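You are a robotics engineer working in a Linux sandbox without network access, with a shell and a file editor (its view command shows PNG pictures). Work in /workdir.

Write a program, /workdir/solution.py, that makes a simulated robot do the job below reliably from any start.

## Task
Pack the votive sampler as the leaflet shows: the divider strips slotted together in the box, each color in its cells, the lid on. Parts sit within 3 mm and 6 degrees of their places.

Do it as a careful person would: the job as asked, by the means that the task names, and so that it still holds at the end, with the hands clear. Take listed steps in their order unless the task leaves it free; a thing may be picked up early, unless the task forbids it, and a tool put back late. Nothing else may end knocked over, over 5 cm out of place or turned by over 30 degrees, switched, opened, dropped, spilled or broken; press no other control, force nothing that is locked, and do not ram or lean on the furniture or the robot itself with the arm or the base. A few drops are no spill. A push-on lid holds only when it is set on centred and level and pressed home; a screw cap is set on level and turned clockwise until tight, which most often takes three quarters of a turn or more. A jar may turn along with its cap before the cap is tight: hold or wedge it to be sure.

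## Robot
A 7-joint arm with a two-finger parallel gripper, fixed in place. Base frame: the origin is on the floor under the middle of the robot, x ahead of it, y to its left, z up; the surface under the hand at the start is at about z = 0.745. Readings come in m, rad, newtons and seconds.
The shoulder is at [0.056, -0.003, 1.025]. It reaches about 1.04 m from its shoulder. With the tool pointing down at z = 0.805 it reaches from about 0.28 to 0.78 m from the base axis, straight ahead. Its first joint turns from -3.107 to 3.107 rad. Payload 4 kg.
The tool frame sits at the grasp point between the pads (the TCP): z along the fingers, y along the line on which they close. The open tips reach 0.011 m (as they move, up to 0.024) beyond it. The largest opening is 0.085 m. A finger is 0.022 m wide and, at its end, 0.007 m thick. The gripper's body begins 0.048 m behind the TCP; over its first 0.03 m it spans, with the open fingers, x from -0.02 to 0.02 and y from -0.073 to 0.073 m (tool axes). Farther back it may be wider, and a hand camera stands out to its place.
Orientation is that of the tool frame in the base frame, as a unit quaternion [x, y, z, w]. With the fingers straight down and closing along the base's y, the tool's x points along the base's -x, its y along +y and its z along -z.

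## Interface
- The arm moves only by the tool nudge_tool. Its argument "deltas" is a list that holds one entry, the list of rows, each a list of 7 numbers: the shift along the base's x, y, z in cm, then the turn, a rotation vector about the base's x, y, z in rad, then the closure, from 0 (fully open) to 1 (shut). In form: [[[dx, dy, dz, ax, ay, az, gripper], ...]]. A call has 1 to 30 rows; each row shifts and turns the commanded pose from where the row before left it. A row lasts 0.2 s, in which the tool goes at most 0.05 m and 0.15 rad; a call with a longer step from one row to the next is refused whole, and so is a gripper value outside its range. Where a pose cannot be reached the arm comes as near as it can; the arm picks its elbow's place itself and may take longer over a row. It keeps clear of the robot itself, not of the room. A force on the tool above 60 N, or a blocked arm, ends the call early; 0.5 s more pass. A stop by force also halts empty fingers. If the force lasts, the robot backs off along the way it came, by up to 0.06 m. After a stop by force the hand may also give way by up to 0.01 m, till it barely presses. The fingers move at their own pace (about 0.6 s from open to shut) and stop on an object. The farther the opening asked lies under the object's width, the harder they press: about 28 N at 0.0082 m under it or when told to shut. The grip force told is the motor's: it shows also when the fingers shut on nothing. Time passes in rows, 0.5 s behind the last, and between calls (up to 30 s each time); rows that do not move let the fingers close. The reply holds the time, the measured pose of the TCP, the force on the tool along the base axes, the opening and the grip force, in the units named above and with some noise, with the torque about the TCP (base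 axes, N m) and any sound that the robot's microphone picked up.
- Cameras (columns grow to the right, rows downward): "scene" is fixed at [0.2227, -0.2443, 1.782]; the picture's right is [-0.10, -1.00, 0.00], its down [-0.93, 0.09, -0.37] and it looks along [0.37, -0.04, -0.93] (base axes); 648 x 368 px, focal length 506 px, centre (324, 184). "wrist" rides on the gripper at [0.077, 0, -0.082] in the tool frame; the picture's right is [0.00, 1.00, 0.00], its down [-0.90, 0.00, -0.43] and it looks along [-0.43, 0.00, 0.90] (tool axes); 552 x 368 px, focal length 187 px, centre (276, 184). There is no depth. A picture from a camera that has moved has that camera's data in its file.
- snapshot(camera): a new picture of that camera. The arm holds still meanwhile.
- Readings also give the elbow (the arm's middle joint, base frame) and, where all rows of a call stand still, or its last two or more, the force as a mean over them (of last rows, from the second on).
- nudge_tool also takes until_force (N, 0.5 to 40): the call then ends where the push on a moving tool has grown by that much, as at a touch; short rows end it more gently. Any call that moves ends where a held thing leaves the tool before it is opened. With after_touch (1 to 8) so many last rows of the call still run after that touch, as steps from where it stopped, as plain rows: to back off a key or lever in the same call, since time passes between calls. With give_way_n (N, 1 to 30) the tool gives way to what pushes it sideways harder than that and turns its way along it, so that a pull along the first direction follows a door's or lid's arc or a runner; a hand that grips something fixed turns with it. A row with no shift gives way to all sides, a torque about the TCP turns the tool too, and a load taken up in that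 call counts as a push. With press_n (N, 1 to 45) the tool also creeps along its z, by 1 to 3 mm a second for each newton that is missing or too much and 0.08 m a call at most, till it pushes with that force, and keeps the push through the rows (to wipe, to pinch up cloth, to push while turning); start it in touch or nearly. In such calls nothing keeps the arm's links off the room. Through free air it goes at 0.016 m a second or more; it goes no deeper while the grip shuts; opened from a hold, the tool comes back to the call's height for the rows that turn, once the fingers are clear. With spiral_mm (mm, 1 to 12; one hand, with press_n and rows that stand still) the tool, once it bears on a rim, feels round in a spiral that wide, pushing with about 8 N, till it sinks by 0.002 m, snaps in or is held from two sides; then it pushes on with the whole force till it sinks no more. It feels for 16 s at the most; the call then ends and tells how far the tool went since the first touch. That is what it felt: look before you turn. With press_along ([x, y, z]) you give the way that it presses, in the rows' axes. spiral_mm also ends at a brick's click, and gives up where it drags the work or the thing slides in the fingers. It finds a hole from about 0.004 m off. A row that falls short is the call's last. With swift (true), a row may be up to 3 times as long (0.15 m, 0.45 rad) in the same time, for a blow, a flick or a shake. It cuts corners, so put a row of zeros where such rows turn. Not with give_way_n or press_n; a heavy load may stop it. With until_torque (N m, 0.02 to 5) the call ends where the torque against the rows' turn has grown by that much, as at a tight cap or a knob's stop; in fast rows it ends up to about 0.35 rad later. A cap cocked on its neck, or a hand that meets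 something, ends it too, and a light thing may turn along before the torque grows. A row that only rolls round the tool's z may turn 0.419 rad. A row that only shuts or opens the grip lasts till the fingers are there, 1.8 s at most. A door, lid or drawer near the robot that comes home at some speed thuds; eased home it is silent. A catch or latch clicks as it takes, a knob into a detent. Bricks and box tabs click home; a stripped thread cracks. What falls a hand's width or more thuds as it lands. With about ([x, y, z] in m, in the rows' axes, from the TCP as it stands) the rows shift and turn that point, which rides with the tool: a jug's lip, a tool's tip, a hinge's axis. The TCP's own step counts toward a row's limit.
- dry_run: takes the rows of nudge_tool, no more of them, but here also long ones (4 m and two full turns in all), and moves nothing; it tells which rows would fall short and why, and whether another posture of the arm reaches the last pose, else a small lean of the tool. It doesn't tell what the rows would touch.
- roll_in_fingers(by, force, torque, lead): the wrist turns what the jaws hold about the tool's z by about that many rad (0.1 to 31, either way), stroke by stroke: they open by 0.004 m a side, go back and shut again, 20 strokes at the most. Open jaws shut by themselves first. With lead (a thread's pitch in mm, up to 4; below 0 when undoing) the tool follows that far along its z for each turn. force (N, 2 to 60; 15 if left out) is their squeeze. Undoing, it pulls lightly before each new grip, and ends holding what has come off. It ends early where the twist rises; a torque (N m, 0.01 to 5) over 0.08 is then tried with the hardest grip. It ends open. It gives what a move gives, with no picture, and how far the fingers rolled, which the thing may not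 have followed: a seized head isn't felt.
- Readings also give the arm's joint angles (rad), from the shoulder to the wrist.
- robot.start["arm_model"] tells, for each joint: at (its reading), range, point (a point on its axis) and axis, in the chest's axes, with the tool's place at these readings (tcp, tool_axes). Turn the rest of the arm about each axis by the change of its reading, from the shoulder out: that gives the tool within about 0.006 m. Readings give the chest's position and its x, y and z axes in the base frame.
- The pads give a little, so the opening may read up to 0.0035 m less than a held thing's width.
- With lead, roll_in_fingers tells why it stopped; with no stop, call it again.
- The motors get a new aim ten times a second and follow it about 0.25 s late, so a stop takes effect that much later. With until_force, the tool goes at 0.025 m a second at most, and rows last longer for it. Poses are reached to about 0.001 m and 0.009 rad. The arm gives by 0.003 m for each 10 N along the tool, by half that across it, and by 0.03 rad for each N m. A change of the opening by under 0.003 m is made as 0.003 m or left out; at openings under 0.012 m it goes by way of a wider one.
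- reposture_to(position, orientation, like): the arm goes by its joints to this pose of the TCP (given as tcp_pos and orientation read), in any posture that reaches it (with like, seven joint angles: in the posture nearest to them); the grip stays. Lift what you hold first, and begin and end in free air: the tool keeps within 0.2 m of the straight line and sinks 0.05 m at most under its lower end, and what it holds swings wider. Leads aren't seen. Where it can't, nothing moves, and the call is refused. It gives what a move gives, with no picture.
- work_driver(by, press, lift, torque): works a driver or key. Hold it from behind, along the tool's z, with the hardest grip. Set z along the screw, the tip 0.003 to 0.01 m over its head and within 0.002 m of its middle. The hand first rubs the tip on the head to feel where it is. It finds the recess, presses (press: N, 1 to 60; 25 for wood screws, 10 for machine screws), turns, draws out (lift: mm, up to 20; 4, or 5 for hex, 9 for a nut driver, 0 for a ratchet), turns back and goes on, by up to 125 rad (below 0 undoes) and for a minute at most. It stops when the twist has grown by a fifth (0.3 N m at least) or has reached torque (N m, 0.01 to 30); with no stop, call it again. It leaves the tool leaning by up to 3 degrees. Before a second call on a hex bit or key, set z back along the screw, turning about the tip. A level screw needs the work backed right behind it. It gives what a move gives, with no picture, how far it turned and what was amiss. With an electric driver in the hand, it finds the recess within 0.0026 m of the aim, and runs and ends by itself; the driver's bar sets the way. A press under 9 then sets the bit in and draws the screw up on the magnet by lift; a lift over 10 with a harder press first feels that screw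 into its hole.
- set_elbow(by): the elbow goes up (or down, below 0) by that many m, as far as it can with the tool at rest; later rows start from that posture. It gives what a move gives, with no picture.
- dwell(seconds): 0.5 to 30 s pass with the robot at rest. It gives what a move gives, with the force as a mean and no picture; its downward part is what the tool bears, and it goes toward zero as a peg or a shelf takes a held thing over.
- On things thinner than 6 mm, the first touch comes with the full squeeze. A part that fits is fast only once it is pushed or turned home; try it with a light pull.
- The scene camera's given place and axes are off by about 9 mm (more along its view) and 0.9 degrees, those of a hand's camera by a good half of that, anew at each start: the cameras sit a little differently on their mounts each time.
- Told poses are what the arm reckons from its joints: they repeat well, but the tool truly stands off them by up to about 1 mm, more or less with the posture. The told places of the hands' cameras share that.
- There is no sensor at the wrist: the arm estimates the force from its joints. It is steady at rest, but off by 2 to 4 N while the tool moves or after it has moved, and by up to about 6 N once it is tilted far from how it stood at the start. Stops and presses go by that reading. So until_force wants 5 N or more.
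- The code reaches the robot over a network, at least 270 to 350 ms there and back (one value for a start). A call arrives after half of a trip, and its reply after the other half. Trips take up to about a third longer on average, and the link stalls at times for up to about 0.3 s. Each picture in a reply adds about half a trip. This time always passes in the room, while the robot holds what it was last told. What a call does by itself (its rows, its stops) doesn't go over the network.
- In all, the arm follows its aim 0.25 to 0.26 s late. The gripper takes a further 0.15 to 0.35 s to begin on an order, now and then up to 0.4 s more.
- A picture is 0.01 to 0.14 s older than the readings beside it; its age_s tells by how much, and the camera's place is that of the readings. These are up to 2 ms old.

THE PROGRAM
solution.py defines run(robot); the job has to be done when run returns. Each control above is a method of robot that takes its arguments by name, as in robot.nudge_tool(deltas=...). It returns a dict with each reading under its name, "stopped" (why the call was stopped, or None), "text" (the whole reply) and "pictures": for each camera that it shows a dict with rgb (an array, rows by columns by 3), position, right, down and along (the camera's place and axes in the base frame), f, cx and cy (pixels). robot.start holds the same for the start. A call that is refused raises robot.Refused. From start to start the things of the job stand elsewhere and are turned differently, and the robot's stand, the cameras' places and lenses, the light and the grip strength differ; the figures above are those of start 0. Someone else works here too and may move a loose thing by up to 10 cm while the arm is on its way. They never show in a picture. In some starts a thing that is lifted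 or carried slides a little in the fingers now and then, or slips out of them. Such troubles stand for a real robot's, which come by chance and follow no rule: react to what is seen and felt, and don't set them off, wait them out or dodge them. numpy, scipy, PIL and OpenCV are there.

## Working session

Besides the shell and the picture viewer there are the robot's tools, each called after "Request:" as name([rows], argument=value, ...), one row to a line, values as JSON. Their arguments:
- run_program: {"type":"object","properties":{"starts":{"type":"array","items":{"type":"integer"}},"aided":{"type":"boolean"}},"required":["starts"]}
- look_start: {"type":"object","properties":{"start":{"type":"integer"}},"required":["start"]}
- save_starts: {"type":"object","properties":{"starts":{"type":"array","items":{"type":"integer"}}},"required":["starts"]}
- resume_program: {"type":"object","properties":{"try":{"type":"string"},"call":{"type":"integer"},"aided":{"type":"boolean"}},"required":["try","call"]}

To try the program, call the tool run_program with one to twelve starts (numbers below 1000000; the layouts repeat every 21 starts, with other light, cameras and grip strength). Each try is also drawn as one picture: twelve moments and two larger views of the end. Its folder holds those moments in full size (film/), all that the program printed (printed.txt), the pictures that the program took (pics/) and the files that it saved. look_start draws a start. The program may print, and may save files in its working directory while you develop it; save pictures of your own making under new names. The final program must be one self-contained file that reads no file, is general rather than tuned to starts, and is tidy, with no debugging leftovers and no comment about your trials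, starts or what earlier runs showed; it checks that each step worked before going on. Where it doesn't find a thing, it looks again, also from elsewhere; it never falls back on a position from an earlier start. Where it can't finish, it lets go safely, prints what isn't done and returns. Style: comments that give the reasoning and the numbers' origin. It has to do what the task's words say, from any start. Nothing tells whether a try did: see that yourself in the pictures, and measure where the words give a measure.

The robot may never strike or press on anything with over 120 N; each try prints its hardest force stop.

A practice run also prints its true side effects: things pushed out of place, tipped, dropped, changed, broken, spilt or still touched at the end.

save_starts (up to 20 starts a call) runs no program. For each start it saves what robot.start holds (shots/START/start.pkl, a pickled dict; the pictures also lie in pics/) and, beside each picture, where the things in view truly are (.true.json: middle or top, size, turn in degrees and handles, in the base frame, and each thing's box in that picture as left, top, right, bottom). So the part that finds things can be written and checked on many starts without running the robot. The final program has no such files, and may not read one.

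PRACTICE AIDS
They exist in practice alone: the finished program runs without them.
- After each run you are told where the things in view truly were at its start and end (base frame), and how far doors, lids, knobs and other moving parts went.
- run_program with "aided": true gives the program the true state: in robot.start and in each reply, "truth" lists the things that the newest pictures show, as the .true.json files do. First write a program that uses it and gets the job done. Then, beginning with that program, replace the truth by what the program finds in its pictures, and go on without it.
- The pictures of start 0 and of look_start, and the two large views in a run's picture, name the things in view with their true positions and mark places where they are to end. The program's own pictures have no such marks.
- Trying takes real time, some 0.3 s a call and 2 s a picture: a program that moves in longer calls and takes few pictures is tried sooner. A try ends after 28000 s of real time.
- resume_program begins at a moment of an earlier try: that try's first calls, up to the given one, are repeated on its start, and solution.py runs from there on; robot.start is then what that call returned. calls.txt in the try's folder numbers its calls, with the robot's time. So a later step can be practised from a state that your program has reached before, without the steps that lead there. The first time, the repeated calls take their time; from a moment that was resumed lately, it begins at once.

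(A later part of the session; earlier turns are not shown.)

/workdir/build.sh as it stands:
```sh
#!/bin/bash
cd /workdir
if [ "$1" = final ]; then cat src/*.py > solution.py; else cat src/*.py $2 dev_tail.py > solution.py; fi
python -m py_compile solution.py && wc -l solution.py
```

```bash
cd /workdir && cat src/k_job.py; cat dev_tail.py
```

```text
# ----------------------------------------------------------------- the job

CELLS = [(row, column) for row in range(3) for column in range(3)]
STRIP_TOP = FLOOR + STRIP_HIGH
SEATS = ([("brown", pose([x, 0, STRIP_TOP], turn("z", 90))) for x in (PITCH / 2, -PITCH / 2)]
         + [("white", pose([0, y, STRIP_TOP])) for y in (PITCH / 2, -PITCH / 2)])
CENTRED = 2.2 * MM              # of the 3 mm allowed, 0.8 mm is kept back for the error of the measurement


def need(condition, otherwise):
    if not condition:
        raise Retry(otherwise)


class Job:
    def __init__(self, robot):
        self.arm = Arm(robot)
        self.scene = None
        self.load = None            # while something is held: its points in the tool frame, as balls
        self.taken_at = None        # and the tool's pose and opening when it was taken
        self.seated = 0             # how many strips are in the box
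        self.reviewed = False       # whether the full box has been looked over
        self.closed = False

    # ---- moving

    def travel(self, goal):
        """Go to a pose, round whatever is in the way."""
        arm, shape = self.arm, hand_shape(round(self.arm.gap, 3))
        if self.load is None:
            arm.untwist(apply(self.scene.box, [-0.08, 0, 0.22]))
        way = find_way(self.scene, arm.aim, goal, shape if self.load is None else np.vstack([shape, self.load]))
        need(way, "no clear way was found")
        for T in way + [goal]:
            if misfit(arm.aim, T)[0] > MM or misfit(arm.aim, T)[1] > 1:
                arm.raise_elbow()
                arm.move(T, speed=0.22 if self.load is None else 0.15)
                self.check_hold()
                need(not arm.reply["stopped"], "the arm was stopped on its way")
        need(arm.settle(goal) if misfit(arm.tcp, goal)[0] > 0.7 * MM else True, "a pose was out of reach")

    def check_hold(self):
        if self.load is not None and self.arm.gap < 0.6 * self.taken_at[1]:
            self.load = None
            raise Retry("it slipped out of the fingers")

    def take(self, grasp, width, points):
        """Come down on a thing and grip it; `points` outline it in the base frame."""
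        arm = self.arm
        need(arm.move(grasp, speed=0.05, touch=10), "the fingers met something")
        # The pads give, so the opening may read up to 3.5 mm less than the width.
        need(max(width - 4 * MM, width / 2) < arm.grip(0) < width + 2.5 * MM, "the grip did not close on it")
        self.load = load_shape(apply(inv(arm.tcp), points))
        self.taken_at = (arm.tcp, arm.gap)

    def lift(self, height):
        self.arm.move(shifted(self.arm.aim, height * UP), speed=0.06)
        self.check_hold()

    def lower(self, goal, touch):
        """Let the load down until it is at the goal or bears on something; tells how much too high it is."""
        self.arm.move(goal, speed=0.05, touch=touch)
        self.check_hold()
        return self.arm.tcp[2, 3] - goal[2, 3]

    def release(self, gap):
        self.arm.grip(gap)
        self.load = None
        self.lift(40 * MM)

    # ---- looking

    def look_at(self, target, offsets):
        """A view of a point, between the open fingers, from the first of the offsets that the camera can take."""
        self.arm.grip(FULL_GAP)
        obstacles = self.scene.obstacles()
        for offset in np.asarray(offsets):
            eye = target + offset
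            poses = [camera_at(eye, outward(eye) + swing, tilt)
                     for swing in range(-90, 91, 30) for tilt in range(-15, 60, 10)]
            # The clearest part of the picture lies 17 degrees from the fingers' direction.
            off_axis = [np.degrees(np.arccos(unit(-offset) @ T[:3, :3] @ turn("y", -17)[:, 2])) for T in poses]
            for k in np.argsort([angle + 0.5 * awkwardness(T) for angle, T in zip(off_axis, poses)]):
                if off_axis[k] < 25 and reachable(poses[k]) and clearance(poses[k], hand_shape(FULL_GAP), obstacles) > 12 * MM:
                    self.travel(poses[k])
                    return self.arm.look()
        raise Retry("there was no place to look from")

    def overview(self, box, spots):
        """Views from high over these spots of the box's frame. Shut fingers hide the least."""
        self.arm.grip(0)
        for x, y in spots:
            goals = (pose(apply(box, [x, y, 0.19]), hand(0, tilt)) for tilt in (25, 40, 10))
            goal = next(filter(reachable, goals), None)
            if goal is not None:
                (self.arm.move if self.scene is None else self.travel)(goal)
                yield self.arm.look()

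    def start(self, again):
        """Find the box, and calibrate the camera on it from all round. At a second
        attempt a doubtful find will do, as the calibration fits nothing else."""
        arm = self.arm
        for view in self.overview(pose([0.56, 0, RIM_Z + 0.04]), [(-0.06, y) for y in (-0.1, -0.3, 0.1)]):
            balance(arm.camera, [view])
            box = spot_box(view, view.eye, 0.3, 0.3 if again else 0.6)
            if box is not None:
                break
        need(box is not None, "the box was not found")
        views = [view, *self.overview(box, [(-0.06, -0.3), (-0.06, 0.25)])]
        away, close = outward(box[:3, 3]), []
        above = camera_at(box[:3, 3] + [-0.03, 0, 0.2], away, 20)
        arm.move(above)
        arm.grip(FULL_GAP)
        for swing, tilt in ((0, 25), (100, 25), (100, 0), (0, 0), (-100, 0), (-100, 25)):
            eye = box[:3, 3] + 0.152 * UP + turn("z", away + swing)[:, 0] * (-0.03 if tilt else 0.03)
            arm.raise_elbow()
            arm.move(camera_at(eye, away + swing, tilt))
            close.append(arm.look())
        arm.move(above)
        box = calibrate(close + views, box)
        need(box is not None, "the camera could not be calibrated")
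        self.scene = Scene(views, box)
        for view in views:
            self.take_in(view)
        if not self.all_found():
            self.survey()
        # Each strip stands in a pair of blocks, 20 by 14 by 8 mm, that will stay behind.
        self.scene.rack = [cuboid(T @ pose([x, 0, 4 * MM - STRIP_HIGH]), np.array([10, 7, 4]) * MM)
                           for _, T in self.scene.strips for x in (-60 * MM, 60 * MM)]

    def take_in(self, view):
        """Note all that an overview shows."""
        scene = self.scene
        scene.notice(view)
        lid = find_lid(view, scene.site)
        scene.lid = scene.lid if lid is None else lid
        for colour, T in find_strips(view, scene.box) if self.seated < len(SEATS) else []:
            scene.strips = [old for old in scene.strips if misfit(old[1], T)[0] > 15 * MM] + [(colour, T)]

    def all_found(self):
        scene = self.scene
        return (len(scene.votives) + len(scene.packed) >= len(CELLS) and scene.lid is not None
                and len(scene.strips) + self.seated >= len(SEATS))

    def survey(self, thorough=False):
        """Look over the table again from three places, and from more if `thorough` or while anything is missing."""
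        scene, arm = self.scene, self.arm
        arm.move(at_height(arm.aim, max(arm.aim[2, 3], scene.box[2, 3] + 0.12)))
        spots = [(-0.06, 0), (-0.06, -0.3), (-0.06, 0.25),
                 (-0.2, 0.2), (-0.2, 0.42), (0.03, 0.35), (0.03, -0.15), (-0.2, -0.3), (-0.2, -0.05)]
        scene.strips = []
        for k, view in enumerate(self.overview(scene.box, spots)):
            if k == 0:
                self.track_box(view)
            self.take_in(view)
            if k >= 2 and not thorough and self.all_found():
                break

    def track_box(self, view):
        """Follow the box, which is loose; tells whether it is where it was, give or take a nudge."""
        scene = self.scene
        box, share = fit([view], scene.box, box_marks, LEVEL, (5, 3, 2, 2))
        if share < 0.6:
            rough = spot_box(view, scene.box[:3, 3], 0.15, 0.25)
            if rough is None:
                return False
            yaw = bearing(scene.box[:3, 0]) + wrap(bearing(rough[:3, 0]) - bearing(scene.box[:3, 0]), 90)
            box, share = fit([view], pose([*rough[:2, 3], scene.box[2, 3]], turn("z", yaw)), box_marks, LEVEL, (10, 5, 2, 2))
            if share < 0.75:
                return False
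        for votive in scene.packed.values():
            votive.pose = box @ inv(scene.box) @ votive.pose
        shift, scene.box = misfit(scene.box, box)[0], box
        return shift < 8 * MM

    # ---- strips

    def place_strip(self, colour, seat):
        arm, scene = self.arm, self.scene
        choice = [T for c, T in scene.strips if c == colour]
        need(choice, f"no {colour} strip was found")
        held = self.take_strip(min(choice, key=lambda T: misfit(T, scene.box)[0]))

        def tool(T):
            return scene.box @ T @ inv(held)

        for _ in range(4):
            # Over the mat, the end under the camera shows best. It may have slid in the fingers.
            self.travel(tool(seat @ pose([18 * MM, 0, 30 * MM - FLOOR])))
            view = arm.look()
            if not self.track_box(view):
                self.survey()
                continue
            held = held @ pose([strip_end(view, arm.tcp @ held, 1, 8 * MM) or 0, 0, 0])
            # The bevels on its corners, the slots and the guides catch it from 2 mm off.
            arm.settle(tool(seat @ pose([0, 0, 28 * MM - FLOOR])))
            high = self.lower(tool(shifted(seat, -4 * MM * UP)), touch=10) - 4 * MM
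            # If it has slid down, it is home with the hand higher; its far end tells.
            if high < 2.5 * MM or strip_end(arm.look(), scene.box @ seat, -1, 1.5 * MM) is not None:
                break
            held = self.level_strip(held)
        else:
            raise Retry("the strip does not go in")
        self.release(15 * MM)
        need(self.strip_sits(colour, seat), f"the {colour} strip does not sit in its place")

    def strip_sits(self, colour, seat):
        """Look at a strip's place from aslant, where standing too high shows as a shift to the side."""
        scene = self.scene
        place = scene.box @ seat
        offsets = sorted((apply(place, [-0.02, y, 0.15]) - place[:3, 3] for y in (-0.06, 0.06)), key=lambda offset: offset[0])
        view = self.look_at(place[:3, 3], offsets + [(-0.05, 0.05, 0.17)])
        self.track_box(view)
        place = scene.box @ seat
        seen, share = fit([view], place, partial(divider_marks, colour), (0, 5 * MM, 0, 0, 0, 0.05), (3, 2), place[:3, :3])
        return share > 0.6 and misfit(seen, place)[0] < 2 * MM and misfit(seen, place)[1] < 2

    def take_strip(self, strip):
        """Take a standing strip; tells its pose in the hand."""
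        arm, scene = self.arm, self.scene
        view = self.look_at(strip[:3, 3], [(-0.02, 0, 0.17), (-0.06, 0, 0.17)])
        scene.notice(view)
        found, share = fit([view], strip, strip_marks, LEVEL, (5, 3, 2))
        need(share > 0.45, "the strip was moved")
        found = pose(found[:3, 3], turn("z", wrap(bearing(found[:3, 0]), 180)))
        plan = plan_strip(found, scene.obstacles(strip))
        need(plan, "the strip cannot be gripped")
        grasp, gap = plan
        arm.grip(gap)
        self.travel(shifted(grasp, HOVER))
        self.take(grasp, STRIP_THICK, apply(found, [(x, 0, -STRIP_HIGH) for x in np.linspace(-1, 1, 15) * STRIP_HALF]))
        scene.strips = [other for other in scene.strips if other[1] is not strip]
        # The pads turn it into their plane.
        held = pose((inv(arm.tcp) @ found)[:3, 3] * [1, 0, 1], hand(0, hand_angles(arm.tcp)[1]).T)
        self.lift(20 * MM)
        return held

    def level_strip(self, held):
        """Press the held strip on the rim, across a corner of the box: that sets it
        level in the fingers and tells its height there."""
        arm, box = self.arm, self.scene.box
        arm.move(at_height(arm.aim, (box @ pose([0, 0, 50 * MM]) @ inv(held))[2, 3]), speed=0.05)
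        across = box @ pose([-28 * MM, 28 * MM, STRIP_HIGH], turn("z", 45))
        self.travel(shifted(across, 25 * MM * UP) @ inv(held))
        self.lower(shifted(across, -12 * MM * UP) @ inv(held), touch=12)
        held = inv(arm.tcp) @ at_height(arm.tcp @ held, across[2, 3])
        self.lift(25 * MM)
        return held

    # ---- votives

    def fill(self, cell):
        """Bring a votive of the cell's colour into it, or else to a free spot from where it can go there."""
        scene, colour = self.scene, LEAFLET[cell[0]][cell[1]]
        # A votive that has fallen into the box is in the way and is dealt with first.
        choice = ([v for v in scene.votives if scene.in_box(v.middle)]
                  or [v for v in scene.votives if v.colour == colour])
        need(choice, f"no {colour} votive was found")
        # A far votive needs a tilted hand, for which there is most room early on.
        choice.sort(key=lambda v: (plan_into_cell(scene, v, cell) is None, v.lying, -np.linalg.norm(v.middle - SHOULDER)))
        votive = self.inspect(choice[0])
        direct = plan_into_cell(scene, votive, cell) if votive.colour == colour else None
        # One that is just off the middle of its cell is left alone if the fingers find no room.
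        if not self.accept(votive, CENTRED if direct else 3 * MM):
            transfer = direct or plan_aside(scene, votive)
            need(transfer, f"a {votive.colour} votive cannot be gripped")
            self.accept(self.carry(votive, transfer, cell if direct else None), CENTRED)

    def accept(self, votive, within):
        """Count a votive as packed if it stands in a cell of its colour, this near to the middle."""
        scene = self.scene
        for cell in CELLS:
            off = votive.middle - scene.cell_pose(cell)[:3, 3]
            if (LEAFLET[cell[0]][cell[1]] == votive.colour and np.hypot(*off[:2]) < within
                    and abs(off[2]) < 4 * MM and lean(votive.pose[:3, 2]) < 5):
                scene.votives = [v for v in scene.votives if v is not votive]
                scene.packed[cell] = votive
                return True
        return False

    def inspect(self, rough):
        """Measure a votive in two close views, and see which end has the wick."""
        scene = self.scene
        back = turn("z", outward(rough.middle))
        first = self.look_at(rough.middle, [back @ [x, 0, 0.17] for x in (-0.02, -0.06, 0.03, -0.1, -0.14)])
        if scene.in_box(rough.middle):
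            self.track_box(first)
        scene.notice(first)
        near = [v for v in scene.votives if v.colour == rough.colour and np.linalg.norm(v.middle - rough.middle) < 30 * MM]
        need(near, "the votive was moved")
        rough = near[0]
        if rough.lying:
            # The hand looks most easily toward the robot, so the far end is tried first.
            ends = sorted((side * unit(rough.pose[:3, 2] * [1, 1, 0]) for side in (1, -1)), key=lambda d: -d @ back[:, 0])
            offsets = [far * turn("z", aside) @ end + high * UP
                       for aside in (0, 25, -25, 45, -45) for far, high in ((0.12, 0.13), (0.11, 0.16)) for end in ends]
        else:
            offsets = [back @ [x, y, 0.16] for x in (-0.03, -0.08, 0.02, -0.13) for y in (0.06, -0.06)]
        second = self.look_at(rough.middle, offsets)
        votive, share = fit_votive([first, second], rough.colour, rough.middle, scene.rests_at(rough.middle))
        need(share > 0.55, "the votive was moved")
        scene.votives = [v for v in scene.votives if v is not rough] + [votive]
        return votive

    def carry(self, votive, transfer, cell):
        """Take a votive to the transfer's goal, which may be a cell; tells where it then is."""
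        arm, scene = self.arm, self.scene
        self.approach(transfer, votive.pose, votive.marks, "the votive was moved")
        self.take(transfer.grasp, HOLD_GAP, apply(votive.pose, VOTIVE))
        held = inv(arm.tcp) @ transfer.grasp @ transfer.held
        scene.votives = [v for v in scene.votives if v is not votive]
        self.lift(45 * MM if votive.in_cell else 15 * MM)
        goal, above = transfer.goal, (25 * MM - FLOOR if cell else 30 * MM) * UP
        self.travel(shifted(goal, above) @ inv(held))
        for _ in range(3):
            view, box = arm.look(), scene.box
            if cell:
                need(self.track_box(view), "the box was moved")
                goal = scene.box @ inv(box) @ goal
            before, held = held, self.votive_in_hand(view, votive.colour, held)
            if misfit(before, held)[0] < 5 * MM and misfit(before, held)[1] < 4:
                break
            arm.settle(shifted(goal, above) @ inv(held))
        tool = shifted(goal, -(5 if cell else 3) * MM * UP) @ inv(held)
        if cell:
            tips = apply(tool, hand_shape(HOLD_GAP)[:, :3])[:, 2].min()
            tool = shifted(tool, max(0, scene.box[2, 3] + 1.5 * MM - tips) * UP)
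        arm.settle(at_height(tool, arm.aim[2, 3] - 8 * MM))
        high = self.lower(tool, touch=7)
        need(high < 9 * MM or not cell, "the votive met something on its way down")
        self.release(RELEASE_GAP)
        arm.grip(FULL_GAP)
        view = arm.look()
        if cell:
            self.track_box(view)
            goal = scene.cell_pose(cell)
        placed = Votive(votive.colour, goal, in_cell=cell is not None)
        placed.pose, share = fit([view], goal, placed.marks, (10 * MM, 10 * MM, 0, 0, 0, 0.2 * placed.lying), (6, 3, 2))
        need(share > 0.55, "the votive did not stay where it was put")
        scene.votives.append(placed)
        return placed

    def approach(self, transfer, T, marks, otherwise):
        """Hover over a grasp and take a last look, as things may be moved while the arm is on its way."""
        self.arm.grip(transfer.gap)
        self.travel(shifted(transfer.grasp, HOVER))
        seen, share = fit([self.arm.look()], T, marks, (5 * MM, 5 * MM, 0, 0, 0, 0), (5, 3, 2))
        need(share > 0.5 and misfit(seen, T)[0] < 3 * MM, otherwise)

    def votive_in_hand(self, view, colour, held):
        """Where a held votive has slid to. One view hardly tells a swing between the
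        pads from a shift, so a swing is believed only where it fits clearly better."""
        tcp, marks = self.arm.tcp, Votive(colour, None).marks
        fits = [fit([view], tcp @ held, marks, (2 * MM, MM, 12 * MM, 0, swing, 0), (18, 10, 5, 3, 2), tcp[:3, :3])
                for swing in (0, 0.15)]
        seen, share = fits[int(fits[1][1] > fits[0][1] + 0.1)]
        need(share > 0.5, "the votive is not seen in the hand")
        return inv(tcp) @ seen

    def check_votives(self):
        """Look at all the packed votives once more: a later one may have nudged an earlier."""
        scene = self.scene
        views = [self.look_at(scene.box[:3, 3], [(x, y, 0.19) for x in (-0.01, -0.05)]) for y in (0.03, -0.03)]
        self.track_box(views[1])
        packed, scene.packed = scene.packed, {}
        for votive in packed.values():
            votive.pose, share = fit(views, votive.pose, votive.marks, (5 * MM, 5 * MM, 0, 0, 0, 0), (4, 2, 2))
            if share < 0.5 or not self.accept(votive, CENTRED):
                scene.votives.append(votive)
        self.reviewed = True

    # ---- lid

    def close_box(self):
        arm, scene = self.arm, self.scene
        if self.measure_lid():
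            return
        transfer = plan_lid(scene)
        need(transfer, "the lid cannot be gripped")
        self.approach(transfer, scene.lid, lid_marks, "the lid was moved")
        self.take(transfer.grasp, 2 * KNOB_R, apply(scene.lid, SKIRT))
        self.lift(70 * MM if scene.in_box(scene.lid[:3, 3], LID_HALF) else 15 * MM)
        held, goal, scene.lid = transfer.held, transfer.goal, None
        # Its skirt clears the wicks from 56 mm over its seat, and meets the rim at 30 mm.
        self.travel(shifted(goal, 70 * MM * UP) @ inv(held))
        for height in (70 * MM, 40 * MM):
            arm.settle(shifted(goal, height * UP) @ inv(held))
            seen, share = fit([arm.look()], arm.tcp @ held, lid_marks, (6 * MM, 3 * MM, 10 * MM, 0.05, 0.15, 0.05),
                              (16, 8, 4, 2, 2), arm.tcp[:3, :3])
            need(share > 0.6, "the lid is not seen in the hand")
            held = inv(arm.tcp) @ seen
        arm.settle(shifted(goal, 35 * MM * UP) @ inv(held))
        home = shifted(goal, -10 * MM * UP) @ inv(held)
        need(self.lower(home, touch=10) < 25 * MM, "the lid does not go over the rim")
        self.lower(home, touch=20)
        self.release(40 * MM)
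        scene.lid = goal
        need(self.measure_lid(), "the lid does not sit on the box")

    def measure_lid(self):
        """Measure the lid in two close views; tells whether it is on the box as it should be."""
        scene = self.scene
        need(scene.lid is not None, "the lid was not found")
        back = turn("z", outward(scene.lid[:3, 3]))
        views = [self.look_at(scene.lid[:3, 3], [back @ [x, y, 0.19] for x in (-0.03, -0.07, -0.11, -0.15)]) for y in (0.04, -0.04)]
        lid = find_lid(views[1], scene.site)
        need(lid is not None, "the lid was moved")
        scene.lid, share = fit(views, lid, lid_marks, LOOSE, (3, 2, 2))
        need(share > 0.6, "the lid was moved")
        # Only over the rim can it sink this low here. It may have drawn the loose box along by the rim's chamfer.
        off = inv(scene.box @ pose(LID_SEAT)) @ scene.lid
        self.closed = np.hypot(*off[:2, 3]) < 10 * MM and abs(off[2, 3]) < 2.5 * MM and lean(off[:3, 2]) < 2
        return self.closed

    # ---- the whole

    def let_go(self):
        """Put back what is held, or else set it down where it is, and get clear."""
        arm = self.arm
        with suppress(Retry):
            if self.load is not None:
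                self.travel(shifted(self.taken_at[0], HOVER))
        with suppress(Retry):
            if self.load is not None:
                # A tapered votive can also be squeezed upward in the fingers.
                self.lower(at_height(arm.aim, self.taken_at[0][2, 3] - 30 * MM), touch=7)
        self.release(min(arm.gap + 10 * MM, FULL_GAP))

    def step(self, again):
        """Do the next thing on the leaflet; `again` if the last attempt at it failed."""
        if self.scene is None:
            self.start(again)
        elif self.seated < len(SEATS):
            if not (again and self.strip_sits(*SEATS[self.seated])):
                self.place_strip(*SEATS[self.seated])
            self.seated += 1
        elif len(self.scene.packed) < len(CELLS):
            self.fill(next(cell for cell in CELLS if cell not in self.scene.packed))
        elif not self.reviewed:
            self.check_votives()
        else:
            self.close_box()

    def pack(self):
        """Work through the leaflet; tells what stood in the way, if anything."""
        failures, trouble = 0, "the steps kept undoing each other"
        for _ in range(50):
            try:
                if failures and self.scene is not None:
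                    self.survey(thorough=failures > 1)
                self.step(again=failures > 0)
                failures = 0
            except (Retry, self.arm.robot.Refused) as why:
                failures, trouble = failures + 1, why
                self.let_go()
            if self.closed or failures > 5:
                break
        self.lift(60 * MM)
        return trouble


def run(robot):
    job = Job(robot)
    trouble = job.pack()
    if job.closed:
        print("The sampler is packed.")
    else:
        votives = len(job.scene.packed) if job.scene else 0
        print(f"Not done, as {trouble}: {len(SEATS) - job.seated} strips, "
              f"{len(CELLS) - votives} votives and the lid are not in their places.")

# ---- dev hooks
import pickle as _pk, sys as _sys, traceback as _tb, time as _tm
import warnings;warnings.filterwarnings('ignore',message='Gimbal')
np.set_printoptions(precision=4, suppress=True, linewidth=250)
_L=[];_f=[None];_depth=[0]
def _w(*a):
    if _f[0] is None:_f[0]=open('dev.log','w')
    print('  '*_depth[0]+' '.join(map(str,a)),file=_f[0],flush=True)
def _s(x):
    if isinstance(x,np.ndarray) and x.shape==(4,4):
        if x[2,2]<-0.3: return 'H[%.1f %.1f %.1f|%.1f %.1f %.1f]'%(*x[:3,3]*1e3,*hand_angles(x))
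        return 'T[%.1f %.1f %.1f|%.1f %.1f %.1f]'%(*x[:3,3]*1e3,*Rotation.from_matrix(x[:3,:3]).as_euler('ZYX',degrees=True))
    if isinstance(x,(float,np.floating)):return '%.4g'%x
    if isinstance(x,(list,tuple)):return '('+','.join(_s(k) for k in x[:12])+')'
    if isinstance(x,View):return 'v%d'%getattr(x,'n',-1)
    if isinstance(x,(Arm,Job)):return ''
    if hasattr(x,'colour') and hasattr(x,'pose'):return x.colour+_s(x.pose)
    if isinstance(x,Transfer):return 'grasp'+_s(x.grasp)+' gap %.0f to'%(x.gap*1e3)+_s(x.goal@inv(x.held))
    if isinstance(x,Site):return ''
    if callable(x):return getattr(x,'__name__','f')
    return ' '.join(str(x).split())[:90]
class _R:
    def __init__(s,r):s.r=r;s.start=r.start;s.Refused=r.Refused;s.n=0;_R.me=s
    def __getattr__(s,k):
        def f(**a):
            s.n+=1;o=getattr(s.r,k)(**a);s.last=o
            if k!='snapshot':
                T=pose(o['tcp_pos'],Rotation.from_quat(o['orientation']).as_matrix())
                snd=[l for l in o['text'].splitlines() if any(w in l.lower() for w in ('sound','heard','thud','click'))]
                _w('#%d'%s.n,k[:5],len(a['deltas'][0]) if 'deltas' in a else '',a.get('until_force',''),'t=%.1f'%o['time'],_s(T),'F',np.round(o['wrist_force'],1),'M',np.round(o['wrist_torque'],2),'gap %.1f'%(o['finger_gap']*1e3),o['gripper_force'],'J',np.degrees(o['joint angles']).round().astype(int).tolist(),'STOP '+str(o['stopped']) if o['stopped'] else '',*snd)
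            return o
        return f
_QUIET=('all_found','check_hold','overview','lift','track_box','take_in','look_at','travel','release','accept','step','pack','approach','votive_in_hand')
_look=Arm.look
def _lk(s):
    v=_look(s);o=s.robot.last;c=dict(o['pictures']['wrist']);v.n=len(_L)
    c['rgb']=cv2.imencode('.png',np.asarray(c['rgb'],np.uint8))[1].tobytes()
    c.update(tag=_sys._getframe(1).f_code.co_name,tcp=s.tcp,gap=s.gap,truth=o.get('truth'),call=s.robot.n,mount=s.camera.mount,gains=s.camera.gains);_L.append(c)
    _w('#%d'%s.robot.n,'look v%d'%v.n,c['tag']);return v
Arm.look=_lk
def _wrap(f,pre):
    def g(*a,**k):
        if not pre and _sys._getframe(1).f_code.co_name in('find_votives','fit_votive','find_strips','find_lid'):return f(*a,**k)
        if pre:_w('>',f.__name__,*map(_s,a),*['%s=%s'%(n,_s(x)) for n,x in k.items()]);_depth[0]+=1
        try:o=f(*a,**k)
        except BaseException as e:
            _w('!',f.__name__,repr(e));(print(f.__name__,_R.me.n,e) if _depth[0]==1 else 0);raise
        finally:_depth[0]-=pre
        if o is not None or not pre:_w('<',f.__name__,*([] if pre else map(_s,a[:3])),'=',_s(o))
        return o
    g.__name__=f.__name__
    return g
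for _n in 'calibrate spot_box find_strips find_lid fit_votive strip_end fit'.split():
    if _n in globals():globals()[_n]=_wrap(globals()[_n],0)
for _c in Job.__mro__[:-1]:
    for _n,_g in list(vars(_c).items()):
        if callable(_g) and _n[0]!='_' and _n not in globals().get('_QUIET',()):setattr(_c,_n,_wrap(_g,1))
_mv=Arm.move
def _move(s,*w,**k):
    _w('move',_s(w[-1]));return _mv(s,*w,**k)
Arm.move=_move
_run=run
def run(robot):
    try:_run(_R(robot))
    except BaseException:
        _w(_tb.format_exc());print(_tb.format_exc()[-600:])
    finally:_pk.dump(_L,open('log.pkl','wb'))
```

```bash
cd /workdir && cp -r src src_v4 && ./build.sh dev && cat judge.py && ls runs | tail -5
```

```text
1637 solution.py
# judge.py RUNGLOB: true errors at the last picture, box-relative, from an aided log
import pickle,glob,sys,numpy as np
LEAF=(("pink","green","purple"),("purple","pink","green"),("green","purple","pink"))
allv=[]
for d in sorted(glob.glob('runs/'+sys.argv[1]+'_*')):
    try:L=pickle.load(open(d+'/log.pkl','rb'))
    except Exception:continue
    T=L[-1]['truth']
    if not T:continue
    b=[t for c in L[::-1] for t in c['truth'] if t['name']=='sampler box']
    if not b:print(d,'no box');continue
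    b=b[0];a=np.radians((b['yaw']+45)%90-45);R=np.array([[np.cos(a),-np.sin(a)],[np.sin(a),np.cos(a)]])
    loc=lambda t:(np.array(t['centre'][:2])-b['centre'][:2])@R*1e3
    ev=[];es=[];el=None
    for t in T:
        p=loc(t)
        if 'votive' in t['name']:
            r,c=np.clip(np.round(1-p/50),0,2).astype(int);e=p-(1-np.array([r,c]))*50
            ev.append(np.r_[e,(t['centre'][2]-.783)*1e3+(LEAF[r][c] not in t['name'])*99]);allv.append(e)
        if 'strip' in t['name']:
            k=0 if 'brown' in t['name'] else 1;p[k]=abs(p[k])-25;es.append(np.linalg.norm([*p,(t['centre'][2]-.772)*1e3]))
        if 'lid' in t['name']:el=np.linalg.norm([*p,(t['centre'][2]-.798)*1e3])
    ev=np.array(ev)
    print(d[5:],'votives %d max %.1f mean %s'%(len(ev),np.linalg.norm(ev,axis=1).max(),ev.mean(0).round(1)[:2]),'strips %d %.1f'%(len(es),max(es,default=-1)),'lid %.1f'%(el or 0))
A=np.array(allv);print(A.mean(0),A.std(0))
018_start23
018_start25
018_start26
018_start27
018_start28
```

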